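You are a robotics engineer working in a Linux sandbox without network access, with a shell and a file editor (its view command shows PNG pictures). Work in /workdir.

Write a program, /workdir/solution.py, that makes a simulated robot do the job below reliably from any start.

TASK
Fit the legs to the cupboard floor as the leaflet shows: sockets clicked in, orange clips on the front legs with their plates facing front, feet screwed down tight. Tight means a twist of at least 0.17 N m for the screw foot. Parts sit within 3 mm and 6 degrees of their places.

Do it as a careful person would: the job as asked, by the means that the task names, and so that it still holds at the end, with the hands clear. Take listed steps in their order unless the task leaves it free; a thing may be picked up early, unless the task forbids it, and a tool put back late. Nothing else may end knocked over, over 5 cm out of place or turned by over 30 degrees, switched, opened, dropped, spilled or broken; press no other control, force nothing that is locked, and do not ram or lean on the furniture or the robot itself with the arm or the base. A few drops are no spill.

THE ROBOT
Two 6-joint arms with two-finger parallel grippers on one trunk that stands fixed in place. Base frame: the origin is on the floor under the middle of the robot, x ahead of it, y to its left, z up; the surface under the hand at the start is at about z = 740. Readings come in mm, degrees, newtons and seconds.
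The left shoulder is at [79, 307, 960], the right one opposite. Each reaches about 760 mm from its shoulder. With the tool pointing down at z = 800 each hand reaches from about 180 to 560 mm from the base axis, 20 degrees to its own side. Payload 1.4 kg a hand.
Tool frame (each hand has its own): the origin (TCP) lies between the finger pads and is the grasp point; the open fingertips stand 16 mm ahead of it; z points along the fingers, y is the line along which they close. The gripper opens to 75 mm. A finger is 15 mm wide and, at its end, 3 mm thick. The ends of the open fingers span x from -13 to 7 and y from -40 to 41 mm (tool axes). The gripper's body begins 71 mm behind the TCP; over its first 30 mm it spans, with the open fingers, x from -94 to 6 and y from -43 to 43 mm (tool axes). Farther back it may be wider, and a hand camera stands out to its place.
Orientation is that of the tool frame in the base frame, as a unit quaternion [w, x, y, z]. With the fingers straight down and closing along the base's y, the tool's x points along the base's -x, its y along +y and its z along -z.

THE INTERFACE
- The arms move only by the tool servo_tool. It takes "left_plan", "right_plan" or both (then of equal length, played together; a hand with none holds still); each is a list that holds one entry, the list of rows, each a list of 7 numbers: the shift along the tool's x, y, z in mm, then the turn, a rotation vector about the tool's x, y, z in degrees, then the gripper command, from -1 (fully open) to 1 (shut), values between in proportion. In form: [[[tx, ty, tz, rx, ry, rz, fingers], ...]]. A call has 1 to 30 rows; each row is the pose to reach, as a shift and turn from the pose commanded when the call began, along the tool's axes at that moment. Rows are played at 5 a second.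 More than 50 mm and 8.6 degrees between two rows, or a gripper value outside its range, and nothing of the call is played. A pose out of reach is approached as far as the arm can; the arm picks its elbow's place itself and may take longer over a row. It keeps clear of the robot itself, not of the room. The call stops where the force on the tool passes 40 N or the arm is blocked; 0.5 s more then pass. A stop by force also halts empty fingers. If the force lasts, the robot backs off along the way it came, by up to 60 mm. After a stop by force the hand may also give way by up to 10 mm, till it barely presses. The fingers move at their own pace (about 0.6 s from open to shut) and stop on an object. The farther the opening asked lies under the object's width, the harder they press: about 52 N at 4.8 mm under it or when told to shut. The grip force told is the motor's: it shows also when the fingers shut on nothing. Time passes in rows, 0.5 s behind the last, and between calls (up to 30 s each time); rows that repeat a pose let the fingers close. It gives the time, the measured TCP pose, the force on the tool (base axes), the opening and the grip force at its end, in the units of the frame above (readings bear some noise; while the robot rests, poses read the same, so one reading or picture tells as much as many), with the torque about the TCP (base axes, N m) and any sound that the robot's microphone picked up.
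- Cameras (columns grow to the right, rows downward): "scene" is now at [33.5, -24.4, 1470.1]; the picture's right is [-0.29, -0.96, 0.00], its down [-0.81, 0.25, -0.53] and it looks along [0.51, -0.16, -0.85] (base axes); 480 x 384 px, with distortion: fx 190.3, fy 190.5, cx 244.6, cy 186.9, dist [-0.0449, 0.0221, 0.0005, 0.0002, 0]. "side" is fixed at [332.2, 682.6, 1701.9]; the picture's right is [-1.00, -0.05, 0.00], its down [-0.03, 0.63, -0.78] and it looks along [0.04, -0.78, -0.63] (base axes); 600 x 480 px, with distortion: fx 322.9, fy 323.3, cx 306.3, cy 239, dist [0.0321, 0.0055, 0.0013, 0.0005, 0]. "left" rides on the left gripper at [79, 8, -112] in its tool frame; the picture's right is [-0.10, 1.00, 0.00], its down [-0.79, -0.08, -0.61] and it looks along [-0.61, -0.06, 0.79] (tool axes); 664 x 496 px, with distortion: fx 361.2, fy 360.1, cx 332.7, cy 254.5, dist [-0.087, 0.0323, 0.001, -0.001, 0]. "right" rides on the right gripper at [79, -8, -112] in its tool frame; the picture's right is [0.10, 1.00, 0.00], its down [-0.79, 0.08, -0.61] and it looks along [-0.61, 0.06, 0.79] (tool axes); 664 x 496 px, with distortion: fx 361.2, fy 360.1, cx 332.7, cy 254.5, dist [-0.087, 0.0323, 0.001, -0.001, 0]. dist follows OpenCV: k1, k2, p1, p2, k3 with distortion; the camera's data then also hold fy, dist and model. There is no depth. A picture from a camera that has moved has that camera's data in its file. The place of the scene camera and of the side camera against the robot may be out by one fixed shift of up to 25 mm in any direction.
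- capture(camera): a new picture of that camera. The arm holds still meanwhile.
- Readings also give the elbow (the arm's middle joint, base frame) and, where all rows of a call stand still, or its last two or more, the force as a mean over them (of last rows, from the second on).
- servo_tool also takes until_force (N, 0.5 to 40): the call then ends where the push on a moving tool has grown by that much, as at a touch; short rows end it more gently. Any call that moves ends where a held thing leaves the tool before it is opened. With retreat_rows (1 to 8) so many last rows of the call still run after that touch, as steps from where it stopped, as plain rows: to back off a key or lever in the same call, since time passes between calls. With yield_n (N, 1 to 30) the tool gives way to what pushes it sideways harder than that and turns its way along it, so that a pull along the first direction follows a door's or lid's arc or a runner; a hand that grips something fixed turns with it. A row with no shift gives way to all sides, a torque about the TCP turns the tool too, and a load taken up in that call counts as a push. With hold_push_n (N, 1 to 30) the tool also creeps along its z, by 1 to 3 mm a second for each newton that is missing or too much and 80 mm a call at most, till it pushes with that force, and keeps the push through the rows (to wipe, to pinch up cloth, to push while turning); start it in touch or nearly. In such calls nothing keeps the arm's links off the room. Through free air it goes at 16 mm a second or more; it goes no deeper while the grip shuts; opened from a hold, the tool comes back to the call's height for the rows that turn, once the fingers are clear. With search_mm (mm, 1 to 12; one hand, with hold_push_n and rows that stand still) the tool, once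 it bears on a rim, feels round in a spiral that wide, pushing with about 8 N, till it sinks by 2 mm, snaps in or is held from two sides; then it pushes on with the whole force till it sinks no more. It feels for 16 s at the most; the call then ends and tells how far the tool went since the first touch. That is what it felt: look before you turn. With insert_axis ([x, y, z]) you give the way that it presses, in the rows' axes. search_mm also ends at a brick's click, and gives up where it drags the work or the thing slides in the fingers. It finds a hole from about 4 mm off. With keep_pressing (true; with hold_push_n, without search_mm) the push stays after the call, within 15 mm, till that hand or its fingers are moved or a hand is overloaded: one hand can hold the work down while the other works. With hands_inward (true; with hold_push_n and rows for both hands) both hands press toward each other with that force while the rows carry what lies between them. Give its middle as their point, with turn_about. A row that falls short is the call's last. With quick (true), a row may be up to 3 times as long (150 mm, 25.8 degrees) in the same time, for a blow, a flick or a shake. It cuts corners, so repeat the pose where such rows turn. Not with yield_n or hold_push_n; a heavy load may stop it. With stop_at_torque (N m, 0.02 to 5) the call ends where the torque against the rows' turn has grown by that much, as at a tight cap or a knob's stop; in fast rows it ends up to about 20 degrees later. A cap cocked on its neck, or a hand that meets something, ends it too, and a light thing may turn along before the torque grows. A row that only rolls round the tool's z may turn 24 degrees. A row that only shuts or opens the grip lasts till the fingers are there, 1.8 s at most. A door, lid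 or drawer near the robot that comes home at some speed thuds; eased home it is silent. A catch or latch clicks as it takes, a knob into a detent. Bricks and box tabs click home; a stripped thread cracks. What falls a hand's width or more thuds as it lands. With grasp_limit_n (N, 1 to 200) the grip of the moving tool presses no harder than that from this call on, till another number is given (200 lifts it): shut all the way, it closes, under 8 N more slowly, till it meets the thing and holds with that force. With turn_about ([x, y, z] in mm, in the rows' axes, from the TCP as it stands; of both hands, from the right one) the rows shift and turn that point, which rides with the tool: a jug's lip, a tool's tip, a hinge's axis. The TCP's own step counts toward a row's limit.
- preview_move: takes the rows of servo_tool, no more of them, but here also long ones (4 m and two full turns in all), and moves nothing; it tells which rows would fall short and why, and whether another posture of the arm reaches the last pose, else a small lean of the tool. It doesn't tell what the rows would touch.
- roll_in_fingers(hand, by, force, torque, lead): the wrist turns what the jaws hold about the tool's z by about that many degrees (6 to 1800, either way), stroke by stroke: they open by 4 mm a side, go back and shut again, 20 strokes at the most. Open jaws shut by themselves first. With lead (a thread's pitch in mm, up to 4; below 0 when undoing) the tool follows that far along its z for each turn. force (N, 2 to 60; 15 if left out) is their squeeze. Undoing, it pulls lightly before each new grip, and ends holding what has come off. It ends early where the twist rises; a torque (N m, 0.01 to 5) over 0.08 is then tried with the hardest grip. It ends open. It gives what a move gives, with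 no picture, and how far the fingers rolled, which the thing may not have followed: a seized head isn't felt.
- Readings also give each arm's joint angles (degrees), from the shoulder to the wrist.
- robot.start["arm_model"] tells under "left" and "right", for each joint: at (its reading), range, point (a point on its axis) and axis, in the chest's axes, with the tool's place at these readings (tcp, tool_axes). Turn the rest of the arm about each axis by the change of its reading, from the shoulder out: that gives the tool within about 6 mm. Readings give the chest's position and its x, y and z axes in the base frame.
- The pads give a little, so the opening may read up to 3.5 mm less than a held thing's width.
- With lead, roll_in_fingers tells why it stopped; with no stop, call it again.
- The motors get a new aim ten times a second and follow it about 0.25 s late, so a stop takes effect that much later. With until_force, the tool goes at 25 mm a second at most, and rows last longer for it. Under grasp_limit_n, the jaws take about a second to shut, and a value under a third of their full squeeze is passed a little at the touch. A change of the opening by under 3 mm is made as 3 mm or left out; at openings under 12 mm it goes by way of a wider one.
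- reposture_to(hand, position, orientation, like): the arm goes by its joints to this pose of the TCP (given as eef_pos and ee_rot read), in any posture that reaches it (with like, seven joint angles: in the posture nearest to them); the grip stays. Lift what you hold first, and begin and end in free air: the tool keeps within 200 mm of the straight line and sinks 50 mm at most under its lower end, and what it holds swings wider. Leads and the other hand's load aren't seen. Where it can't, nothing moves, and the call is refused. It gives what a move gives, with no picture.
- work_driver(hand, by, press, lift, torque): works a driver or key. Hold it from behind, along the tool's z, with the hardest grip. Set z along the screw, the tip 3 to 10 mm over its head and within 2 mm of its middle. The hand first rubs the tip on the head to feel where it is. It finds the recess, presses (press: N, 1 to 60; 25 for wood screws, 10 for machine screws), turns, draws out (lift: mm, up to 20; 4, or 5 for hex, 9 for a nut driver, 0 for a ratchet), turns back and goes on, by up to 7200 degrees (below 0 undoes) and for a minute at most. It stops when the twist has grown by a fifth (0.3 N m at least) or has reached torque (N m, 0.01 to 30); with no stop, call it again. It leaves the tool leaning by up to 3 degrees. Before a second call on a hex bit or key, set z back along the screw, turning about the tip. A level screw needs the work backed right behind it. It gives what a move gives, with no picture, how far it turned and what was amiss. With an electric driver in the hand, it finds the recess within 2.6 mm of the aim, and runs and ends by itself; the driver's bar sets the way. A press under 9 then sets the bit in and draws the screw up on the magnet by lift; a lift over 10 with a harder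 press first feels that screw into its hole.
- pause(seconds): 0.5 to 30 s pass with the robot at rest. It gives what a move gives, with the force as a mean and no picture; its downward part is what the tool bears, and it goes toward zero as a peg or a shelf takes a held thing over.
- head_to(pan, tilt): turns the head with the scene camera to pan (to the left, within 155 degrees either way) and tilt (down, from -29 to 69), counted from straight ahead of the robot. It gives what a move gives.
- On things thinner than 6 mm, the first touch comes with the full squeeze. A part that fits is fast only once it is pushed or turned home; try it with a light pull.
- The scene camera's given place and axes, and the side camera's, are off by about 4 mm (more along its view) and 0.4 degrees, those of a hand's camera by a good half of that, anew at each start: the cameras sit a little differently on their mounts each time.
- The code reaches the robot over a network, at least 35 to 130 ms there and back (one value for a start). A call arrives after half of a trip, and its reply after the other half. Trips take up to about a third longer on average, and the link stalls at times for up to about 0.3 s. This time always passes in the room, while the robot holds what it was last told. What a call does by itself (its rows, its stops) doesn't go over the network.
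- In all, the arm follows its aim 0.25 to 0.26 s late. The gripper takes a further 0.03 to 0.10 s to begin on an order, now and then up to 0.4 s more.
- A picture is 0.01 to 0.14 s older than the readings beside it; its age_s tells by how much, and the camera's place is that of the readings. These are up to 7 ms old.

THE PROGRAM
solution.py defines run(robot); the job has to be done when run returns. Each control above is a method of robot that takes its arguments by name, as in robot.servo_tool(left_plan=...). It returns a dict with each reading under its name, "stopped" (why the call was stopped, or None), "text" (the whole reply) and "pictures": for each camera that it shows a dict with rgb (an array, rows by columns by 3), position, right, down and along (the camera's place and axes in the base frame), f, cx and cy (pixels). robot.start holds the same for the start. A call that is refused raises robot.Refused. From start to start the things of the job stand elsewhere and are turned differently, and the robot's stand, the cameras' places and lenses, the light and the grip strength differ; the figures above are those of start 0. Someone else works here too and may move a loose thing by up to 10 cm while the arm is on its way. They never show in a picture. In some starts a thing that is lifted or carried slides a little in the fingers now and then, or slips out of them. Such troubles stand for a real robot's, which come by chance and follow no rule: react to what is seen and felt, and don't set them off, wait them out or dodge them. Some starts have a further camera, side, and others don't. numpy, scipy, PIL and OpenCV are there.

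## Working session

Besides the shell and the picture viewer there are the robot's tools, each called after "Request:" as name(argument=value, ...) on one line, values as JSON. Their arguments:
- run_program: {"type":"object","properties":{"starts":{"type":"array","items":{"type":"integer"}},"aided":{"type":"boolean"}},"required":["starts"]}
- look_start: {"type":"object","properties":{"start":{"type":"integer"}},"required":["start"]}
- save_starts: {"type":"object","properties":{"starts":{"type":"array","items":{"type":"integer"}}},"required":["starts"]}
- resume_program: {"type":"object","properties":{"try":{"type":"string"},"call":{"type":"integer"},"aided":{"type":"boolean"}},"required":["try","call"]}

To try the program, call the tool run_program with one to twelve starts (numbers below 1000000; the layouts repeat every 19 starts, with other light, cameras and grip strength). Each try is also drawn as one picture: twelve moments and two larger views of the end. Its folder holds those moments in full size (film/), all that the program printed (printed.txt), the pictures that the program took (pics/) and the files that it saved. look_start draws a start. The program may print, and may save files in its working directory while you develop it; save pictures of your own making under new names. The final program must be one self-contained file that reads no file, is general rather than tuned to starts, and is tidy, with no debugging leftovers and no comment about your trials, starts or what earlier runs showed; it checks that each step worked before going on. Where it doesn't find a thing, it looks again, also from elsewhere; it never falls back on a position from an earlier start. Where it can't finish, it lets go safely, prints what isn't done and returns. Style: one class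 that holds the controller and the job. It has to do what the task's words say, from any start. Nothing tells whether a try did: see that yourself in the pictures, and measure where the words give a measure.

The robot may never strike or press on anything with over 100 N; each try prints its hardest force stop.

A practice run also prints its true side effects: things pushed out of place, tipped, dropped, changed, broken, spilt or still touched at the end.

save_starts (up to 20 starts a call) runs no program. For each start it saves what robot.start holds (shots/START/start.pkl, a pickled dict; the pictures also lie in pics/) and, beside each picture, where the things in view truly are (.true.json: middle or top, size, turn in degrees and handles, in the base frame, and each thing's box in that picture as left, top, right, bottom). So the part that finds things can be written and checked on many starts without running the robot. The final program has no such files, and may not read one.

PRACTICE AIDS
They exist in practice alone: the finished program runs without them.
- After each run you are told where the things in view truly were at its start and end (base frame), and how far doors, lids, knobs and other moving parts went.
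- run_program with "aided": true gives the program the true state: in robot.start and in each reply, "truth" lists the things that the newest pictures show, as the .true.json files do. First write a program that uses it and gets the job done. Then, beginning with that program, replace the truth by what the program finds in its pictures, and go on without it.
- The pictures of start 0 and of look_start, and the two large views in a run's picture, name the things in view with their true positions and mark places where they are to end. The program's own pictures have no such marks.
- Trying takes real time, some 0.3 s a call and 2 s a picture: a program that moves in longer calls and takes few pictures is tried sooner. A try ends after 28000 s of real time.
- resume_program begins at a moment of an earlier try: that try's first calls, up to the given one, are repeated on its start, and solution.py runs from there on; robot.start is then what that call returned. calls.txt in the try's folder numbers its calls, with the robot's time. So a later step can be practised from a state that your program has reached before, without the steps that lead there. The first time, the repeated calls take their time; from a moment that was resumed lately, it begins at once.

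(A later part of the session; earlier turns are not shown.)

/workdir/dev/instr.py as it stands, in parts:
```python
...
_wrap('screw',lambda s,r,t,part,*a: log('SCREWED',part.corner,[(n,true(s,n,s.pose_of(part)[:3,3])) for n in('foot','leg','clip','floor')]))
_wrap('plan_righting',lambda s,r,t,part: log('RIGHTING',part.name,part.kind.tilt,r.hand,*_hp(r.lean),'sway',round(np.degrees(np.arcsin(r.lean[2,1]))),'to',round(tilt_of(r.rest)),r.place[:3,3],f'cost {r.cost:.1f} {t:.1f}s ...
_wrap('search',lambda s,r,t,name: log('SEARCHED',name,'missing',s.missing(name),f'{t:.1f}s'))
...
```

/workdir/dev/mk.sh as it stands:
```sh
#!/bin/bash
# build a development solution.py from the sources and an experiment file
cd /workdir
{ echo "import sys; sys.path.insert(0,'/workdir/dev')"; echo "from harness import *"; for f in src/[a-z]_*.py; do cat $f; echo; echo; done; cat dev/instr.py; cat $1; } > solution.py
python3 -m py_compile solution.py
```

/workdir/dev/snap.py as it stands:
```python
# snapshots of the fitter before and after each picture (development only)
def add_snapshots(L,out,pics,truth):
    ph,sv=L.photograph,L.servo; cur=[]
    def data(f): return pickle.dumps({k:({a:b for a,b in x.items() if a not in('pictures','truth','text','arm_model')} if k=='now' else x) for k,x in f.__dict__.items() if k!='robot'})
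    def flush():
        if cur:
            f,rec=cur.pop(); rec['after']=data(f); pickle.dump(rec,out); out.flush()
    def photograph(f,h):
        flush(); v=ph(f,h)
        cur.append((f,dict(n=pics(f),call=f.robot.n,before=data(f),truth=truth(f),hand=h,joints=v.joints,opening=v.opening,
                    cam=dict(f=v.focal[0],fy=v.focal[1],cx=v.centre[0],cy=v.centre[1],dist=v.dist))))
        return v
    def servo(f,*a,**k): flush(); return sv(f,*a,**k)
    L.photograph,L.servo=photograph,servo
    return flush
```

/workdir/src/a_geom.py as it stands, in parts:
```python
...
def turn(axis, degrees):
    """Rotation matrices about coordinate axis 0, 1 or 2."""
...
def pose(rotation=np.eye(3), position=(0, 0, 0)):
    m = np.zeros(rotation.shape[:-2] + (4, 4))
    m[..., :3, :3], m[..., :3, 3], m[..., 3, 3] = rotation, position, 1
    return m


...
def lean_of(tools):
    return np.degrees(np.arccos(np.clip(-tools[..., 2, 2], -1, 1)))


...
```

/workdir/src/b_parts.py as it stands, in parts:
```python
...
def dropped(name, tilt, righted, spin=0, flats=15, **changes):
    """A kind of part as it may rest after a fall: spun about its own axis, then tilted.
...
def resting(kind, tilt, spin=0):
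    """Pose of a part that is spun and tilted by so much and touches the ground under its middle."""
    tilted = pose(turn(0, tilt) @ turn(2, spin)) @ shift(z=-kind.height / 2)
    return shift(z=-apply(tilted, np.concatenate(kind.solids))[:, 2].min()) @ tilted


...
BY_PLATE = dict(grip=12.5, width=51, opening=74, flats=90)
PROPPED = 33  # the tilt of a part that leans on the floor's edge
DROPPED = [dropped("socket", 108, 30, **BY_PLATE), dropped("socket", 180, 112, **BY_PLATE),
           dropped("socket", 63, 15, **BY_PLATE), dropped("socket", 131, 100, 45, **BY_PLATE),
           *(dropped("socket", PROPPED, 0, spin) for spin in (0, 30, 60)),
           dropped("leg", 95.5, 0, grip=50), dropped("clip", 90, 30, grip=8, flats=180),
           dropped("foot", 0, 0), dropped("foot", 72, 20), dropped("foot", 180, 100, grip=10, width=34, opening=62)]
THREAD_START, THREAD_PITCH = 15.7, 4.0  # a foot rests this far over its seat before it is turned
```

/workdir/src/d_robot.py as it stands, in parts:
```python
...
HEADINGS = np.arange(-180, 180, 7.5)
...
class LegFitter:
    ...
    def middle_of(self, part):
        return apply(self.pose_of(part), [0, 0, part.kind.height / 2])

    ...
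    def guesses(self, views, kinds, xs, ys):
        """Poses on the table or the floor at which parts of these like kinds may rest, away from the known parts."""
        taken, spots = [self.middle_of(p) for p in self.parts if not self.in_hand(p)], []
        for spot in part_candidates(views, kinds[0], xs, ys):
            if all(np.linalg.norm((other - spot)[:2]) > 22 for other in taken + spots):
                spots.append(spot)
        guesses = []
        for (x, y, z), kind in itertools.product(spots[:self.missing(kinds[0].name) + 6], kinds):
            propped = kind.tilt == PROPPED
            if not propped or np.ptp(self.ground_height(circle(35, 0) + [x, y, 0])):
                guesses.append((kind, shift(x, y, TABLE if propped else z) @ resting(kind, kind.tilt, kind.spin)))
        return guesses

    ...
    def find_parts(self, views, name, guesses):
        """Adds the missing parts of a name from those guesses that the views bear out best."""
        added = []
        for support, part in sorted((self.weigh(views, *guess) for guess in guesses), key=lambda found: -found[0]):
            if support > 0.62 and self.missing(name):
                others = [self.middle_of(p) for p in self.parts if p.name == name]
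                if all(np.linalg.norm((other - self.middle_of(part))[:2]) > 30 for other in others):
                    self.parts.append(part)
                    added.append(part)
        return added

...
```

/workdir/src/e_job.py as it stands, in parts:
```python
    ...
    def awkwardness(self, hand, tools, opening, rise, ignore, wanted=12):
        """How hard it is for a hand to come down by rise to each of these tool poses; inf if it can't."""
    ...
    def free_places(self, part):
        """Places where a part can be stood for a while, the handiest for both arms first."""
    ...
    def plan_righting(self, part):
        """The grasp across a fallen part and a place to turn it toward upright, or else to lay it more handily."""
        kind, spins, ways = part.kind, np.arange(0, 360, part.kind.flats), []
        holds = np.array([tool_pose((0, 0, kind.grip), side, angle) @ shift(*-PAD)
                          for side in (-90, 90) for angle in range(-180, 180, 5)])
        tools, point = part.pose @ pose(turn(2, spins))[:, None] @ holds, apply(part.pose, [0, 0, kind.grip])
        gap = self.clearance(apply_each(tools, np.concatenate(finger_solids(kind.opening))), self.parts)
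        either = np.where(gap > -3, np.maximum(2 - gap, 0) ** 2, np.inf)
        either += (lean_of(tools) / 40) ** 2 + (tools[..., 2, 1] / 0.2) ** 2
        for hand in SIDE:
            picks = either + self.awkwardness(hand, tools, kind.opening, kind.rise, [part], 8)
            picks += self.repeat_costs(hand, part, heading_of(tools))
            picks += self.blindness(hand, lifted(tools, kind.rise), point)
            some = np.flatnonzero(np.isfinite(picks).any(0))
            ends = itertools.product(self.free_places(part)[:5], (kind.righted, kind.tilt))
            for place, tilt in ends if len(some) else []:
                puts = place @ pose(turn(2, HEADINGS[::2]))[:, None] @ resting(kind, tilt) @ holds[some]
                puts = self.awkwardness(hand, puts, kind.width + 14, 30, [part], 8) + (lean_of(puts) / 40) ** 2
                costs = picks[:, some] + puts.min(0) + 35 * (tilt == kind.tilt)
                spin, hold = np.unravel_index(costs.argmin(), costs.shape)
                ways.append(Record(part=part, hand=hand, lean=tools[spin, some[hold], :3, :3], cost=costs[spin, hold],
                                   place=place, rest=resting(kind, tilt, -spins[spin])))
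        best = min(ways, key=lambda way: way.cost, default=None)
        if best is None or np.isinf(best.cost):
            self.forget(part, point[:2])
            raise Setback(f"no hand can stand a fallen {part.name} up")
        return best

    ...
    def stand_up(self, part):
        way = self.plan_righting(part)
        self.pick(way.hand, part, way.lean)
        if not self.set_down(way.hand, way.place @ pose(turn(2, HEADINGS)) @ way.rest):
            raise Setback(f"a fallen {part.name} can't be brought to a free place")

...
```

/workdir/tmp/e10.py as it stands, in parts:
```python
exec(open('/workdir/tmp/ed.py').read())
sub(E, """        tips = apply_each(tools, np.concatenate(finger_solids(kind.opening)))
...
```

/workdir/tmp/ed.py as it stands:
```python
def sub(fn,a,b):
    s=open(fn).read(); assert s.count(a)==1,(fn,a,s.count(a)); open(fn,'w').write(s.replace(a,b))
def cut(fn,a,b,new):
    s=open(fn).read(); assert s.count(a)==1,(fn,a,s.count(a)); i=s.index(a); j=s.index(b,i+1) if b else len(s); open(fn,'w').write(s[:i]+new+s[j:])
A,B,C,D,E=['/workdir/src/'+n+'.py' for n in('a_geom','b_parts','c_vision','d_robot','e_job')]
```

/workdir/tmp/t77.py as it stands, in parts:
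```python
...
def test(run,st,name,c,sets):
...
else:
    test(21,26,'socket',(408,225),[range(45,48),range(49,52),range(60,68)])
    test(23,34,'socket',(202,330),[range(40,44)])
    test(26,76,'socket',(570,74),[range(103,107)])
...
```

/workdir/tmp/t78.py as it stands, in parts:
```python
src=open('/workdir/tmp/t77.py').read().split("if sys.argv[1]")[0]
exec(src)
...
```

```bash
cd /workdir && for s in 99 107 97; do echo == $s; grep -E "SETBACK|DROPPED|FOUND|SEARCHED|RIGHTING|CRASH|END|Trying|SETDOWN" runs/028_start$s/log.txt | cut -c1-190 | head -70; done
```

```text
== 99
FOUND leg [([292.0, -188.0], 1, 0), ([480.0, -196.0], 80, 0), ([407.0, -159.0], 16, 0), ([226.0, -156.0], 15, 0)] 0.7s 
FOUND socket [([210.0, 258.0], 78, 0), ([296.0, 255.0], 11, 0), ([493.0, 235.0], 23, 0), ([386.0, 298.0], 79, 0)] 0.7s 
FOUND clip [([400.0, -254.0], -136, 0), ([284.0, -249.0], -52, 0)] 1.8s 
FOUND foot [([470.0, 438.0], 0, 0), ([565.0, 319.0], 0, 0), ([353.0, 385.0], 0, 0), ([182.0, 341.0], 0, 0)] 0.2s 
DROPPED socket [333.4, 247.7, 890.3] # 65
SETBACK a socket slipped out of the fingers # 65 p 24 100.2
Trying again: a socket slipped out of the fingers.
FOUND socket [] 6.5s [([208.0, 260.0, 757.0], 0), ([218.0, 331.0, 763.0], 161), ([382.0, 298.0, 757.0], 0), ([491.0, 238.0, 757.0], 0)]
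FOUND socket [([181.0, 297.0], 88, 0)] 7.5s [([218.0, 331.0, 763.0], 161)]
SEARCHED socket missing 0 17.0s
DROPPED socket [391.3, 182.9, 883.3] # 133
SETBACK a socket slipped out of the fingers # 133 p 42 205.1
Trying again: a socket slipped out of the fingers.
FOUND socket [([390.0, 185.0], -140, 33)] 6.6s [([218.0, 331.0, 763.0], 161), ([386.0, 195.0, 766.0], 26)]
FOUND socket [([390.0, 185.0], -140, 33)] 7.6s [([218.0, 331.0, 763.0], 161), ([386.0, 195.0, 766.0], 26)]
SEARCHED socket missing 0 15.0s
SETBACK no hand can take a socket to its corner # 163 p 51 256.2
Trying again: no hand can take a socket to its corner.
FOUND socket [] 0.0s [([270.0, 140.0, 766.0], 0), ([218.0, 331.0, 763.0], 161), ([386.0, 195.0, 766.0], 26), ([430.0, 140.0, 766.0], 0)]
FOUND socket [([163.0, -288.0], -1, 180)] 1.5s [([218.0, 331.0, 763.0], 161), ([386.0, 195.0, 766.0], 26)]
FOUND socket [([163.0, -288.0], -1, 180)] 2.0s [([218.0, 331.0, 763.0], 161), ([386.0, 195.0, 766.0], 26)]
SEARCHED socket missing 0 6.6s
RIGHTING socket 33 left -77.7 -15 sway 3 to 0 [280. 240. 740.] cost 1.7 1.4s
SETDOWN True [280. 240. 740.] # 209
FOUND socket [([281.0, 239.0], 38, 0)] 4.1s [([218.0, 331.0, 763.0], 161)]
SEARCHED socket missing 0 4.7s
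DROPPED socket [307.5, 123.6, 892.4] # 226
SETBACK a socket slipped out of the fingers # 226 p 68 355.5
Trying again: a socket slipped out of the fingers.
FOUND socket [([323.0, 97.0], 90, 0)] 6.8s [([218.0, 331.0, 763.0], 161)]
SEARCHED socket missing 0 7.3s
RIGHTING socket 180 right -0.9 35 sway 0 to 112 [351.9  81.3 758. ] cost 13.5 0.2s
SETBACK the fingers missed a socket # 273 p 78 421.1
Trying again: the fingers missed a socket.
FOUND socket [] 0.0s [([270.0, 140.0, 766.0], 0), ([218.0, 331.0, 763.0], 161), ([430.0, -70.0, 766.0], 0), ([430.0, 140.0, 766.0], 0)]
FOUND socket [] 3.0s [([270.0, 140.0, 766.0], 0), ([218.0, 331.0, 763.0], 161), ([430.0, -70.0, 766.0], 0), ([430.0, 140.0, 766.0], 0)]
FOUND socket [] 6.8s [([270.0, 140.0, 766.0], 0), ([218.0, 331.0, 763.0], 161), ([430.0, -70.0, 766.0], 0), ([430.0, 140.0, 766.0], 0)]
SEARCHED socket missing 1 16.0s
SETBACK a socket can't be found # 313 p 90 479.5
Trying again: a socket can't be found.
FOUND socket [] 1.6s [([270.0, 140.0, 766.0], 0), ([218.0, 331.0, 763.0], 161), ([430.0, -70.0, 766.0], 0), ([430.0, 140.0, 766.0], 0)]
FOUND socket [([216.0, 322.0], 107, 131)] 3.0s [([218.0, 331.0, 763.0], 161)]
FOUND socket [([230.0, 323.0], -148, 63)] 3.9s [([218.0, 331.0, 763.0], 161)]
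SEARCHED socket missing 0 15.3s
SETBACK no hand can stand a fallen socket up # 365 p 107 561.1
Trying again: no hand can stand a fallen socket up.
FOUND socket [([231.0, 322.0], -152, 131)] 3.2s [([218.0, 331.0, 763.0], 161)]
FOUND socket [] 4.3s [([270.0, 140.0, 766.0], 0), ([218.0, 331.0, 763.0], 161), ([430.0, -70.0, 766.0], 0), ([430.0, 140.0, 766.0], 0)]
FOUND socket [] 4.5s [([270.0, 140.0, 766.0], 0), ([218.0, 331.0, 763.0], 161), ([430.0, -70.0, 766.0], 0), ([430.0, 140.0, 766.0], 0)]
FOUND socket [] 5.2s [([270.0, 140.0, 766.0], 0), ([218.0, 331.0, 763.0], 161), ([430.0, -70.0, 766.0], 0), ([430.0, 140.0, 766.0], 0)]
SEARCHED socket missing 1 23.7s
SETBACK a socket can't be found # 434 p 127 679.9
Trying again: a socket can't be found.
FOUND socket [] 4.7s [([270.0, 140.0, 766.0], 0), ([218.0, 331.0, 763.0], 161), ([430.0, -70.0, 766.0], 0), ([430.0, 140.0, 766.0], 0)]
FOUND socket [] 5.6s [([270.0, 140.0, 766.0], 0), ([218.0, 331.0, 763.0], 161), ([430.0, -70.0, 766.0], 0), ([430.0, 140.0, 766.0], 0)]
SEARCHED socket missing 1 15.3s
SETBACK a socket can't be found # 485 p 143 764.1
Trying again: a socket can't be found.
FOUND socket [] 2.0s [([270.0, 140.0, 766.0], 0), ([218.0, 331.0, 763.0], 161), ([430.0, -70.0, 766.0], 0), ([430.0, 140.0, 766.0], 0)]
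FOUND socket [] 4.2s [([270.0, 140.0, 766.0], 0), ([218.0, 331.0, 763.0], 161), ([430.0, -70.0, 766.0], 0), ([430.0, 140.0, 766.0], 0)]
SEARCHED socket missing 1 11.0s
SETBACK a socket can't be found # 536 p 159 842.8
Trying again: a socket can't be found.
END 852.3 538 159 cpu 169
== 107
FOUND leg [([442.0, -268.0], 2, 0), ([531.0, -264.0], 21, 0), ([379.0, -275.0], -2, 0), ([238.0, -253.0], 91, 0)] 0.7s 
FOUND socket [([535.0, 136.0], 85, 0), ([247.0, 94.0], -1, 0), ([423.0, 178.0], 82, 0), ([263.0, 9.0], 70, 0)] 0.7s 
FOUND clip [([539.0, -354.0], -141, 0), ([283.0, -322.0], -31, 0)] 2.0s 
FOUND foot [([552.0, 209.0], 0, 0), ([322.0, 237.0], 0, 0), ([424.0, 273.0], 0, 0), ([642.0, 235.0], 0, 0)] 0.2s 
DROPPED socket [366.9, 26.3, 869.4] # 64
SETBACK a socket slipped out of the fingers # 64 p 24 98.4
Trying again: a socket slipped out of the fingers.
FOUND socket [([369.0, 38.0], 0, 0)] 10.1s []
SEARCHED socket missing 0 10.7s
DROPPED socket [414.3, -51.4, 894.8] # 102
SETBACK a socket slipped out of the fingers # 102 p 34 161.9
Trying again: a socket slipped out of the fingers.
FOUND socket [([394.0, -38.0], 39, 0)] 10.0s []
SEARCHED socket missing 0 10.4s
DROPPED socket [530.9, 64.0, 892.8] # 141
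SETBACK a socket slipped out of the fingers # 141 p 44 223.5
Trying again: a socket slipped out of the fingers.
FOUND socket [([434.0, 255.0], -140, 131)] 5.9s [([539.0, 165.0, 763.0], 161)]
FOUND socket [([527.0, 151.0], 108, 131)] 7.4s [([539.0, 165.0, 763.0], 161)]
SEARCHED socket missing 0 14.1s
RIGHTING socket 131 left -92.3 -18 sway 26 to 100 [280. 120. 740.] cost 7.4 0.7s
SETBACK a socket is not where it was # 187 p 55 302.0
Trying again: a socket is not where it was.
FOUND socket [([527.0, 156.0], 95, 131)] 4.9s [([370.0, -175.0, 766.0], 1), ([539.0, 165.0, 763.0], 161)]
FOUND socket [] 6.0s [([530.0, -174.0, 766.0], 0), ([370.0, -175.0, 766.0], 1), ([369.0, 35.0, 766.0], 0), ([539.0, 165.0, 763.0], 161)]
FOUND socket [] 6.6s [([530.0, -174.0, 766.0], 0), ([370.0, -175.0, 766.0], 1), ([369.0, 35.0, 766.0], 0), ([539.0, 165.0, 763.0], 161)]
FOUND socket [] 8.8s [([530.0, -174.0, 766.0], 0), ([370.0, -175.0, 766.0], 1), ([369.0, 35.0, 766.0], 0), ([539.0, 165.0, 763.0], 161)]
SEARCHED socket missing 1 33.2s
SETBACK a socket can't be found # 251 p 75 409.1
Trying again: a socket can't be found.
FOUND socket [([545.0, 159.0], -9, 63)] 8.5s [([370.0, -175.0, 766.0], 1), ([539.0, 165.0, 763.0], 161)]
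FOUND socket [] 3.5s [([530.0, -174.0, 766.0], 0), ([370.0, -175.0, 766.0], 1), ([369.0, 35.0, 766.0], 0), ([539.0, 165.0, 763.0], 161)]
FOUND socket [([547.0, 159.0], -122, 63)] 8.4s [([370.0, -175.0, 766.0], 1), ([539.0, 165.0, 763.0], 161)]
FOUND socket [] 8.4s [([530.0, -174.0, 766.0], 0), ([370.0, -175.0, 766.0], 1), ([369.0, 35.0, 766.0], 0), ([539.0, 165.0, 763.0], 161)]
SEARCHED socket missing 1 37.1s
SETBACK a socket can't be found # 309 p 93 528.8
Trying again: a socket can't be found.
FOUND socket [([528.0, 153.0], 91, 131)] 2.9s [([370.0, -175.0, 766.0], 1), ([539.0, 165.0, 763.0], 161)]
FOUND socket [([534.0, 173.0], 13, 63)] 3.5s [([370.0, -175.0, 766.0], 1), ([539.0, 165.0, 763.0], 161)]
SEARCHED socket missing 0 9.4s
RIGHTING socket 63 left -77.2 2 sway 7 to 15 [449.9 -20.1 758. ] cost 3.3 0.4s
SETBACK a socket is not where it was # 343 p 104 601.0
Trying again: a socket is not where it was.
FOUND socket [([532.0, 158.0], 89, 131)] 6.5s [([370.0, -175.0, 766.0], 1), ([539.0, 165.0, 763.0], 161)]
FOUND socket [([532.0, 158.0], 89, 131)] 5.2s [([370.0, -175.0, 766.0], 1), ([539.0, 165.0, 763.0], 161)]
SEARCHED socket missing 0 12.5s
RIGHTING socket 131 left 82.9 20 sway -14 to 100 [449.9 -20.2 758. ] cost 4.5 0.7s
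SETDOWN True [449.9 -37.4 785.6] # 370
FOUND socket [([443.0, -17.0], 60, 108)] 6.8s [([370.0, -175.0, 766.0], 1), ([457.0, -24.0, 782.0], 109)]
FOUND socket [([443.0, -16.0], 60, 108)] 7.2s [([370.0, -175.0, 766.0], 1), ([457.0, -24.0, 782.0], 109)]
SEARCHED socket missing 0 14.7s
RIGHTING socket 108 left -30.4 -21 sway 0 to 108 [449.9 -20.  758. ] cost 36.9 0.4s
SETDOWN True [449.9 -36.7 786.6] # 397
FOUND socket [([438.0, -12.0], 53, 108)] 8.0s [([370.0, -175.0, 766.0], 1), ([451.0, -21.0, 782.0], 109)]
FOUND socket [([438.0, -12.0], 53, 108)] 6.6s [([370.0, -175.0, 766.0], 1), ([451.0, -21.0, 782.0], 109)]
SEARCHED socket missing 0 15.5s
RIGHTING socket 108 right -36.8 -11 sway -1 to 108 [ 450.5 -119.9  758. ] cost 37.3 0.5s
SETDOWN True [ 450.5 -136.5  786.6] # 424
FOUND socket [([437.0, -128.0], 119, 108)] 6.7s [([370.0, -175.0, 766.0], 1), ([450.0, -119.0, 782.0], 109)]
FOUND socket [([437.0, -128.0], 119, 108)] 7.8s [([370.0, -175.0, 766.0], 1), ([450.0, -119.0, 782.0], 109)]
SEARCHED socket missing 0 15.3s
RIGHTING socket 108 right 29.2 -15 sway 0 to 108 [ 450.5 -119.8  758. ] cost 36.5 0.2s
SETDOWN True [ 450.5 -136.5  786.6] # 448
FOUND socket [([437.0, -128.0], 119, 108)] 7.0s [([370.0, -175.0, 766.0], 1), ([451.0, -119.0, 782.0], 109)]
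FOUND socket [([437.0, -128.0], 118, 108)] 8.7s [([370.0, -175.0, 766.0], 1), ([451.0, -119.0, 782.0], 109)]
SEARCHED socket missing 0 16.5s
RIGHTING socket 108 right 28.0 -15 sway 0 to 108 [ 450.5 -119.8  758. ] cost 42.5 0.3s
SETDOWN True [ 450.5 -136.5  786.6] # 472
FOUND socket [([438.0, -128.0], 119, 108)] 6.9s [([370.0, -175.0, 766.0], 1), ([452.0, -119.0, 782.0], 109)]
FOUND socket [([438.0, -128.0], 119, 108)] 8.5s [([370.0, -175.0, 766.0], 1), ([452.0, -119.0, 782.0], 109)]
== 97
FOUND leg [([515.0, -268.0], 38, 0), ([205.0, -325.0], 86, 0), ([339.0, -323.0], 13, 0), ([408.0, -313.0], 31, 0)] 0.7s 
FOUND socket [([495.0, 138.0], 34, 0), ([384.0, 128.0], -1, 0), ([309.0, 103.0], 74, 0), ([213.0, 135.0], 3, 0)] 0.7s 
FOUND clip [([248.0, -409.0], -72, 0), ([426.0, -403.0], -139, 0)] 1.8s 
FOUND foot [([605.0, 162.0], 0, 0), ([439.0, 282.0], 0, 0), ([334.0, 220.0], 0, 0), ([209.0, 218.0], 0, 0)] 0.2s 
DROPPED socket [394.7, 82.9, 887.7] # 65
SETBACK a socket slipped out of the fingers # 65 p 24 101.7
Trying again: a socket slipped out of the fingers.
FOUND socket [([390.0, -42.0], 124, 108)] 5.8s [([403.0, -34.0, 782.0], 109)]
FOUND socket [([390.0, -42.0], 124, 108)] 6.0s [([403.0, -34.0, 782.0], 109)]
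SEARCHED socket missing 0 12.7s
RIGHTING socket 108 left 33.7 19 sway 0 to 30 [328.2 -56.1 758. ] cost 7.9 0.5s
SETDOWN True [328.2 -64.8 768. ] # 92
FOUND socket [([328.0, -57.0], 37, 0)] 6.1s []
SEARCHED socket missing 0 6.7s
DROPPED socket [480.2, 111.7, 884.3] # 134
SETBACK a socket slipped out of the fingers # 134 p 41 222.2
Trying again: a socket slipped out of the fingers.
FOUND socket [([491.0, 120.0], 37, 0)] 6.1s []
SEARCHED socket missing 0 6.5s
DROPPED socket [341.7, 64.9, 893.4] # 177
SETBACK a socket slipped out of the fingers # 177 p 51 289.2
Trying again: a socket slipped out of the fingers.
FOUND socket [([339.0, 71.0], -118, 33)] 7.1s [([340.0, 71.0, 761.0], 9)]
FOUND socket [] 6.8s [([214.0, 133.0, 757.0], 0), ([340.0, 71.0, 761.0], 9), ([259.0, -218.0, 766.0], 0), ([404.0, 2.0, 766.0], 0)]
FOUND socket [] 8.0s [([214.0, 133.0, 757.0], 0), ([340.0, 71.0, 761.0], 9), ([259.0, -218.0, 766.0], 0), ([404.0, 2.0, 766.0], 0)]
FOUND socket [([324.0, 70.0], 77, 131)] 7.5s [([340.0, 71.0, 761.0], 9)]
FOUND socket [([336.0, 69.0], 64, 180)] 8.0s [([340.0, 71.0, 761.0], 9)]
SEARCHED socket missing 0 47.1s
RIGHTING socket 180 right 63.6 -40 sway 0 to 112 [ 331.8 -106.2  758. ] cost 3.2 0.9s
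SETBACK a socket is not where it was # 269 p 79 468.4
Trying again: a socket is not where it was.
FOUND socket [] 3.8s [([244.0, -9.0, 766.0], 0), ([340.0, 71.0, 761.0], 9), ([259.0, -218.0, 766.0], 0), ([404.0, 2.0, 766.0], 0)]
FOUND socket [] 6.2s [([244.0, -9.0, 766.0], 0), ([340.0, 71.0, 761.0], 9), ([259.0, -218.0, 766.0], 0), ([404.0, 2.0, 766.0], 0)]
FOUND socket [([295.0, 455.0], 13, 63)] 6.6s [([340.0, 71.0, 761.0], 9)]
FOUND socket [([295.0, 455.0], 13, 63)] 7.3s [([340.0, 71.0, 761.0], 9)]
SEARCHED socket missing 0 32.8s
SETBACK no hand can stand a fallen socket up # 332 p 98 572.6
Trying again: no hand can stand a fallen socket up.
FOUND socket [] 3.9s [([244.0, -9.0, 766.0], 0), ([340.0, 71.0, 761.0], 9), ([259.0, -218.0, 766.0], 0), ([404.0, 2.0, 766.0], 0)]
FOUND socket [([336.0, 69.0], 65, 180)] 3.0s [([340.0, 71.0, 761.0], 9)]
FOUND socket [] 4.1s [([244.0, -9.0, 766.0], 0), ([340.0, 71.0, 761.0], 9), ([259.0, -218.0, 766.0], 0), ([404.0, 2.0, 766.0], 0)]
FOUND socket [] 6.5s [([244.0, -9.0, 766.0], 0), ([340.0, 71.0, 761.0], 9), ([259.0, -218.0, 766.0], 0), ([404.0, 2.0, 766.0], 0)]
SEARCHED socket missing 1 25.4s
SETBACK a socket can't be found # 395 p 118 694.8
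Trying again: a socket can't be found.
FOUND socket [([336.0, 69.0], 65, 180)] 1.9s [([340.0, 71.0, 761.0], 9)]
FOUND socket [([336.0, 69.0], 65, 180)] 3.1s [([340.0, 71.0, 761.0], 9)]
SEARCHED socket missing 0 8.1s
RIGHTING socket 180 left -115.1 15 sway 0 to 112 [ 334.5 -156.6  758. ] cost 3.5 0.9s
SETDOWN True [ 334.5 -172.8  788.5] # 445
FOUND socket [([341.0, -183.0], 12, 0)] 5.5s []
SEARCHED socket missing 0 6.0s
DROPPED socket [386.1, -191.1, 885.6] # 464
SETBACK a socket slipped out of the fingers # 464 p 136 822.8
Trying again: a socket slipped out of the fingers.
FOUND socket [([366.0, -187.0], 10, 0)] 7.1s []
SEARCHED socket missing 0 7.7s
END 863.0 492 144 cpu 195
```

```bash
cd /workdir && grep -E "SETBACK|DROPPED|RIGHTING|CRASH|END|SETDOWN" runs/028_start107/log.txt | cut -c1-190 | tail -14; echo; for s in 79 96 101 103 105 109 111; do echo == $s; grep -E "SETBACK|RIGHTING|CRASH|END" runs/028_start$s/log.txt | grep -v "slipped" | cut -c1-120; done; for s in 76 81; do echo == $s; grep -E "SETBACK|RIGHTING|CRASH|END" runs/027_start$s/log.txt | grep -v "slipped" | cut -c1-120; done; cat dev/sn.py; cat dev/instr.py | head -80
```

```text
SETDOWN True [ 450.5 -136.4  786.6] # 518
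RIGHTING socket 108 right 29.5 -15 sway 0 to 108 [ 450.5 -119.8  758. ] cost 60.4 0.3s
SETDOWN True [ 450.5 -136.4  786.6] # 541
RIGHTING socket 108 right 29.9 -15 sway 0 to 108 [ 450.5 -119.8  758. ] cost 66.4 0.3s
SETDOWN True [ 450.5 -136.4  786.6] # 565
RIGHTING socket 108 right 22.3 -15 sway 0 to 108 [ 450.5 -119.7  758. ] cost 69.7 0.3s
SETDOWN True [ 450.5 -136.4  786.6] # 590
RIGHTING socket 108 left 22.2 -60 sway 0 to 108 [449.9 -19.7 758. ] cost 65.0 0.3s
SETDOWN True [449.9 -36.4 786.6] # 617
RIGHTING socket 108 right 119.8 -44 sway 0 to 30 [ 450.5 -119.7  758. ] cost 6.8 0.7s
SETDOWN True [ 450.5 -128.4  768. ] # 643
DROPPED socket [500.7, -26.4, 896.9] # 666
SETBACK a socket slipped out of the fingers # 666 p 193 1210.7
END 1272.2 705 201 cpu 370

== 79
SETBACK a socket is not where it was # 61 p 24 102.8
RIGHTING socket 180 left 5.0 -45 sway 0 to 112 [280.  80. 740.] cost 3.4 0.6s
RIGHTING socket 108 left 6.6 1 sway 1 to 108 [280.  80. 740.] cost 36.3 0.3s
RIGHTING socket 108 left -97.5 -39 sway 0 to 30 [ 362.5 -169.9  758. ] cost 9.2 0.5s
END 589.8 355 89 cpu 116
== 96
SETBACK no hand can take a socket to its corner # 138 p 40 209.8
RIGHTING socket 108 left 22.1 -44 sway 0 to 30 [356.4  93.3 758. ] cost 4.1 0.2s
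RIGHTING socket 131 left -93.8 -19 sway -33 to 100 [405.1  81.9 758. ] cost 14.6 0.6s
SETBACK a socket is not where it was # 290 p 82 453.9
RIGHTING socket 108 left -18.0 5 sway 1 to 108 [320. 280. 740.] cost 36.4 0.2s
RIGHTING socket 108 left -52.5 -39 sway 0 to 30 [307.8 104.4 758. ] cost 7.1 0.5s
END 628.9 405 109 cpu 131
== 101
RIGHTING socket 33 left -79.6 -7 sway 0 to 0 [360. 240. 740.] cost 1.5 1.3s
END 426.4 282 70 cpu 86
== 103
RIGHTING socket 33 left 1.1 -1 sway 0 to 0 [307.4 -12.6 758. ] cost 2.4 0.8s
RIGHTING socket 180 left 0.2 20 sway 0 to 112 [307.  -12.1 758. ] cost 3.5 0.8s
END 449.2 280 76 cpu 85
== 105
END 407.2 276 63 cpu 64
== 109
SETBACK a socket is not where it was # 129 p 43 221.1
RIGHTING socket 180 left -43.6 -35 sway 0 to 112 [367.4  42.7 758. ] cost 4.0 0.6s
RIGHTING socket 33 left -88.3 -14 sway 0 to 0 [280. 200. 740.] cost 1.9 1.4s
RIGHTING socket 108 left 37.0 24 sway 0 to 30 [367.4  42.6 758. ] cost 5.8 0.7s
END 588.7 360 98 cpu 126
== 111
SETBACK a socket is not where it was # 59 p 24 92.1
END 357.0 237 67 cpu 76
== 76
RIGHTING socket 33 right 85.4 -6 sway 0 to 0 [ 504.2 -129.5  758. ] cost 2.8 0.8s
RIGHTING socket 108 left -44.9 -11 sway 2 to 108 [360.  80. 740.] cost 36.5 0.2s
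RIGHTING socket 108 right 133.5 -45 sway 0 to 30 [ 405.9 -113.4  758. ] cost 6.2 0.5s
END 505.8 309 84 cpu 109
== 81
RIGHTING socket 33 left -3.3 -14 sway 0 to 0 [350.4 -16.8 758. ] cost 1.9 1.1s
END 428.9 287 71 cpu 78
# reads the snapshots of a try
exec(open('/workdir/dev/off.py').read())
TRUE={'socket':'leg socket','leg':'cabinet leg','clip':'plinth clip','foot':'screw foot','floor':'cupboard floor'}
class Snaps:
    def __init__(s,run,st):
        s.d=rundir(run,st); s.R={}; f=open(s.d+'/snaps.pkl','rb')
        while True:
            try: r=pickle.load(f)
            except EOFError: break
            s.R[r['n']]=r
        s.files=sorted((p for p in glob.glob(s.d+'/pics/*.png') if int(os.path.basename(p).split('_')[0])>0),key=lambda p:int(os.path.basename(p).split('_')[0]))
    def fitter(s,n,when='before'):
        f=LegFitter.__new__(LegFitter); f.__dict__.update(pickle.loads(s.R[n][when])); f.truth=s.R[n]['truth']
        
        if 'leaflet' in f.__dict__: f.leaflets=[] if f.leaflet is None else [f.leaflet]; f.jig=None
        f.__dict__.setdefault('setbacks',0); f.__dict__.setdefault('tried',[])
        for p in f.parts:
            if not hasattr(p,'kind'): p.kind=KINDS[p.name]
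        return f
    def at(s,n,when='before'):
        r=s.R[n]; f=s.fitter(n,when); rgb=np.array(Image.open(s.files[n-1]).convert('RGB'))
        v=make_view(dict(rgb=rgb,**r['cam'])); v.rgb=rgb.astype(np.float32); v.hand,v.joints,v.opening=r['hand'],r['joints'],r['opening']
        v.ground_height=f.ground_height; f.aim(v); return f,v
def true(f,name,near):
    L=[x for x in f.truth or [] if x['name']==TRUE[name]]
    return min(L,key=lambda x:np.linalg.norm(np.array(x['centre'])-near)) if L else None
# logging of the perception steps (development only)
_mv=make_view
def make_view(p):
    v=_mv(p); v.rgb=np.asarray(p['rgb'],np.uint8); return v
def _wrap(name,after,before=None):
    f=getattr(LegFitter,name)
    def g(self,*a,**k):
        if before: before(self,*a,**k)
        t=time.process_time()
        try: r=f(self,*a,**k)
        except Setback as e:
            if name in('fit_next','free_hands'): log('SETBACK',e,'#',N(self),'p',self.robot.pics,self.now['clock'])
            raise
        if after: after(self,r,time.process_time()-t,*a,**k)
        return r
    setattr(LegFitter,name,g)
tilt_of=lambda m: np.degrees(np.arccos(np.clip(m[2,2],-1,1)))
_hp=lambda R:(round(float(heading_of(R)),1),round(float(np.degrees(np.arcsin(R[2,0])))))
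N=lambda s: s.robot.n+getattr(s.robot,'base',0)
def _meas(s,r,t,view,shape,*a,**k):
    log(f'   measure p{s.robot.pics} {view.hand[0]} sup {r.support:.2f} n {r.count} surprise {r.surprise:.1f}',r.x)
_wrap('measure',_meas)
_wrap('find_parts',lambda s,r,t,views,name,*a: log('FOUND',name,[(p.pose[:2,3].round().tolist(),round(yaw_of(p.pose)),p.kind.tilt) for p in r],f'{t:.1f}s',[(x['centre'],x['tilt']) for x in s.robot.truth or [] if x['name']==TRUE[name] and (x['tilt'] or not r)] if s.robot.pics>22 else ''))
_wrap('find_leaflet',lambda s,r,t,*a: log('leaflet',[(apply(l,[96,0,0]),round(yaw_of(l)-90)) for l in s.leaflets],f'{t:.1f}s'))
_wrap('travel',lambda s,r,t,hand,goal: r or log('TRAVEL FAILED',hand,goal[:3,3],s.tool(hand)[:3,3],'#',N(s)))
_wrap('survey',lambda s,r,t: log('survey',r,'floor',s.state[FLOOR_STATE],'jig',None if s.jig is None else s.jig[:2,3],'\n',s.state[:21],'\n',s.state[27:48],f'{t:.1f}s'))
def checkpoint(f,*a):
    d={k:v for k,v in f.__dict__.items() if k not in('robot','now')}
    pickle.dump(d,open(f'ck{N(f)}.pkl','wb')); log('CHECKPOINT',N(f),f.now['clock'],*a)
def resume(robot,run,st,n):
    f=LegFitter.__new__(LegFitter); f.robot=Rec(robot); f.robot.base=n; f.now=dict(robot.start); f.__dict__.update(pickle.load(open(rundir(run,st)+f'/ck{n}.pkl','rb'))); return f
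_wrap('fit_next',None,checkpoint)
TRUE={'socket':'leg socket','leg':'cabinet leg','clip':'plinth clip','foot':'screw foot','floor':'cupboard floor'}
def true(f,name,near):
    L=[x for x in f.robot.truth or [] if x['name']==TRUE[name]]
    if not L: return None
    x=min(L,key=lambda x:np.linalg.norm(np.array(x['centre'])-near)); return x['centre'],x['yaw'],x['tilt']
def save(view,fit,name,sc=2):
    if not edges(fit): return
    lo=np.maximum(fit.pixels.min(0).astype(int)-25,0);hi=fit.pixels.max(0).astype(int)+25
    a=view.rgb[lo[1]:hi[1],lo[0]:hi[0]].astype(np.float32);a=np.clip((a/np.percentile(a,99))**0.6*235,0,255).astype(np.uint8)
    if max(a.shape)>330: sc=1
    a=cv2.resize(a,None,fx=sc,fy=sc,interpolation=cv2.INTER_CUBIC)
    for p,n,o in zip(fit.pixels,fit.normals,fit.on_edge):
        q=((p-lo+.5)*sc-.5);cv2.line(a,tuple(np.rint(q).astype(int)),tuple(np.rint(q+n*2).astype(int)),(0,255,0) if o else (255,0,0),1)
    os.makedirs('ov',exist_ok=True); Image.fromarray(a[::-1,::-1]).save('ov/'+name+'.jpg',quality=88)
_fit=fit_shape; FITS=[]
def fit_shape(view,shape,place,cov,mask,*a,**k):
    r=_fit(view,shape,place,cov,mask,*a,**k); r.args=view,shape,mask; FITS.append(r); del FITS[:-40]; return r
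def edges(fit):
    view,shape,mask=fit.args; _,fit.pixels,fit.normals=outline(view,shape,fit.to_camera,mask)
    if len(fit.pixels)<5: return False
    fit.misses,c=find_edges(view,shape.tone,fit.pixels,fit.normals,2.5); fit.on_edge=(abs(fit.misses)<1)&(c>.03); return True
def _clear(*a,**k): FITS.clear()
def _best():
    b=FITS[0]
    for f in FITS[1:]:
        if f.support>b.support+.08: b=f
    return b
def _held(s,r,t,view,*a):
    fit=_best(); log(f'   held p{s.robot.pics} sup {fit.support:.2f}/{len(FITS)} n {fit.count}',fit.x); save(view,fit,f'{s.robot.pics}held')
_wrap('see_held',_held,_clear)
def _insp(s,r,t,view,part):
    fit=_best(); P=s.pose_of(part); log(f'  INSPECT p{s.robot.pics} {part.name} {part.corner} {r} sup {fit.support:.2f} n {fit.count}',fit.x,f'z {part.pose[2,3]:.1f} yaw {yaw_of(part.pose):.1f}','true',true(s,part.name,P[:3,3]),(true(s,'floor',P[:3,3]) or [0,0])[1]); save(view,fit,f'{s.robot.pics}insp')
_wrap('inspect',_insp,_clear)
_wrap('see_floor',lambda s,r,t,view: (r and FITS[-1].support>.85) or save(view,_best(),f'{s.robot.pics}floor'),_clear)
_wrap('see_shelf',lambda s,r,t,view: log('SHELF',s.state[FLOOR_STATE],true(s,'floor',s.floor()[:3,3])))
def _loc(s,r,t,view,kind,guess,mask,reach,*a,**k):
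    if reach>20:
        log(f'   locate p{s.robot.pics} {kind.name} {kind.tilt} sup {r.support:.2f} n {r.count}',r.moved,round(wrap(yaw_of(r.pose)-yaw_of(guess),kind.period or 1),1),'true',true(s,kind.name,guess[:3,3])); save(view,r,f'{s.robot.pics}loc')
_wrap('locate',_loc)
def _rel(s,hand):
    p=s.held[hand]
    if p is None: return ''
    P=s.tool(hand)@p.grasp; c=min(range(4),key=lambda c:np.linalg.norm((s.seat(p.name,c)-P)[:2,3])); e=inverse(s.seat(p.name,c))@P
    return f'rel {e[:3,3]} yaw {wrap(yaw_of(e),KINDS[p.name].period or 1):.1f} tilt {tilt_of(e):.1f}'
def _settle(s,r,t,hand,goal,*a,**k):
    here=s.tool(hand); log('   settle',r,(here-goal)[:3,3],to_step(inverse(goal)@here)[3:],_rel(s,hand),'#',N(s))
_wrap('settle',_settle)
_wrap('line',lambda s,r,t,hand,goal,*a,**k: 'until_force' in k and (s.held[hand] is not None or not r) and log('  PUSH',k['until_force'],_rel(s,hand),s.now.get('heard'),'#',N(s)))
```

```bash
cd /workdir && cat > tmp/e11.py <<'EOF'
exec(open('/workdir/tmp/ed.py').read())
cut(B, "PROPPED = 33", "THREAD_START, THREAD", '''DROPPED = [dropped("socket", 108, 30, **BY_PLATE), dropped("socket", 180, 112, **BY_PLATE),
           dropped("socket", 63, 15, **BY_PLATE), dropped("socket", 131, 100, 45, **BY_PLATE),
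           dropped("socket", 160, 105, **BY_PLATE), dropped("socket", 12, 0),
           *(dropped("socket", 33, 0, spin) for spin in (0, 30, 60)),
           dropped("leg", 95.5, 0, grip=50), dropped("clip", 90, 30, grip=8, flats=180),
           dropped("foot", 0, 0), dropped("foot", 72, 20), dropped("foot", 180, 100, grip=10, width=34, opening=62)]
''')
sub(D, "propped = kind.tilt == PROPPED", "propped = 0 < kind.tilt < 45  # it only stays like that against the floor's edge")
cut(E, "            some = np.flatnonzero", "        best = min(ways, key=lambda way: way.cost, default", '''            for place in self.free_places(part)[:5] if np.isfinite(picks).any() else []:
                turns = place @ pose(turn(2, HEADINGS[::2]))
                righted, laid = (self.awkwardness(hand, puts, kind.width + 14, 30, [part], 8) + (lean_of(puts) / 40) ** 2
                                 for puts in (turns[:, None] @ resting(kind, t) @ holds for t in (kind.righted, kind.tilt)))
                onward = (laid + righted.min(0)).min(1, keepdims=True)
                for tilt, puts in ((kind.righted, righted), (kind.tilt, laid + np.minimum(onward, 60) + 25)):
                    costs = picks[:, None] + puts
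                    spin, yaw, hold = best = np.unravel_index(costs.argmin(), costs.shape)
                    rests = turns[yaw] @ pose(turn(2, [0, -7.5, 7.5, -15, 15])) @ resting(kind, tilt, -spins[spin])
                    ways.append(Record(hand=hand, lean=tools[spin, hold, :3, :3], cost=costs[best], rests=rests))
''')
sub(E, "way.place @ pose(turn(2, HEADINGS)) @ way.rest)", "way.rests)")
EOF
python3 tmp/e11.py; grep -n "RIGHTING" dev/instr.py; sed -i 's/tilt_of(r.rest)/tilt_of(r.rests[0])/' tmp/t77.py; cat >> tmp/t77.py <<'EOF'
EOF
python3 - <<'EOF'
s=open('/workdir/tmp/t77.py').read()
s=s.replace("else:\n    test(21,26","elif sys.argv[1]=='c':\n    test(28,99,'socket',(218,331),[range(25,28),range(83,91),range(99,107)])\n    test(28,107,'socket',(539,165),[range(45,48),range(56,59),range(60,68),range(76,84)])\nelif sys.argv[1]=='d':\n    test(28,97,'socket',(340,71),[range(52,55),range(56,64),range(80,83),range(99,107)])\n    test(28,107,'socket',(451,-119),[range(136,139)])\nelse:\n    test(21,26")
open('/workdir/tmp/t77.py','w').write(s)
EOF
```

```text
85:_wrap('plan_righting',lambda s,r,t,part: log('RIGHTING',part.name,part.kind.tilt,r.hand,*_hp(r.lean),'sway',round(np.degrees(np.arcsin(r.lean[2,1]))),'to',round(tilt_of(r.rest)),r.place[:3,3],f'cost {r.cost:.1f} {t:.1f}s'))
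```

```bash
cd /workdir && sed -i 's/round(tilt_of(r.rest)),r.place\[:3,3\]/round(tilt_of(r.rests[0])),r.rests[0][:3,3]/' dev/instr.py && dev/mk.sh dev/x8.py && (python3 tmp/t77.py c > tmp/a.txt 2>&1 & python3 tmp/t77.py d > tmp/b.txt 2>&1; wait; cat tmp/a.txt tmp/b.txt)
```

```text
99 (218, 331) 25 27 [(0.54, [219, 328, 762], 160, 163), (0.54, [218, 325, 764], 160, 156)] | false [(0.48, [197, -276, 758], 0, 0)] 7 
99 (218, 331) 83 90 [(0.92, [220, 330, 762], 160, 162), (0.61, [222, 333, 766], 131, 139)] | false [(0.55, [348, 396, 758], 180, 180)] 7 left (13.8, 34) 11 105 7.9 2
99 (218, 331) 99 106 [(0.89, [220, 330, 764], 160, 153), (0.66, [222, 332, 765], 131, 141)] | false [(0.43, [479, 426, 763], 160, 161)] 7 left (-71.1, 25) -24 105 14.1 2
107 (539, 165) 45 47 [(0.73, [540, 165, 763], 160, 160), (0.7, [532, 165, 767], 63, 60)] | false [(0.52, [385, -258, 766], 33, 31)] 6 
107 (539, 165) 56 58 [(0.79, [539, 165, 763], 160, 161), (0.73, [535, 164, 765], 131, 143)] | false [(0.89, [371, -160, 776], 0, 0)] 7 left (82.2, 17) -7 105 3.4 3
107 (539, 165) 60 67 [(0.33, [544, 149, 764], 108, 111)] | false [(0.63, [328, 243, 767], 63, 64)] 5 left (-98.7, 14) 2 15 2.2 3
107 (539, 165) 76 83 [(0.91, [539, 168, 763], 160, 161), (0.72, [543, 153, 763], 108, 108)] | false [(0.57, [636, -120, 764], 108, 111)] 13 left (82.8, 11) -6 105 3.4 2
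97 (340, 71) 52 54 [(0.78, [338, 72, 762], 12, 9), (0.77, [338, 72, 762], 12, 9)] | false [(0.52, [295, 421, 758], 0, 0)] 10 left (-87.1, -9) 0 0 1.3 3
97 (340, 71) 56 63 [] | false [(0.65, [166, -36, 758], 180, 180)] 4 right (3.9, 30) 0 112 10.9 3
97 (340, 71) 80 82 [(0.77, [339, 73, 761], 12, 8), (0.68, [336, 75, 760], 160, 173)] | false [(0.53, [296, 422, 758], 0, 0)] 10 left (-86.6, -8) 0 0 1.3 3
97 (340, 71) 99 106 [(0.72, [336, 69, 760], 160, 172), (0.67, [340, 73, 761], 12, 9)] | false [(0.43, [293, 383, 768], 63, 75)] 6 right (64.1, -46) -7 105 3.8 3
107 (451, -119) 136 138 [(0.9, [453, -120, 782], 108, 110), (0.89, [453, -120, 782], 108, 110)] | false [(0.95, [361, 8, 776], 0, 0)] 6 right (27.9, -5) 0 108 31.5 2
```

```bash
cd /workdir && cat > tmp/e12.py <<'EOF'
exec(open('/workdir/tmp/ed.py').read())
sub(D, "self.middle_of(part))[:2]) > 30 for", "self.middle_of(part))[:2]) > 42 for")
EOF
python3 tmp/e12.py && dev/mk.sh dev/x8.py
```

```text
(no output)
```

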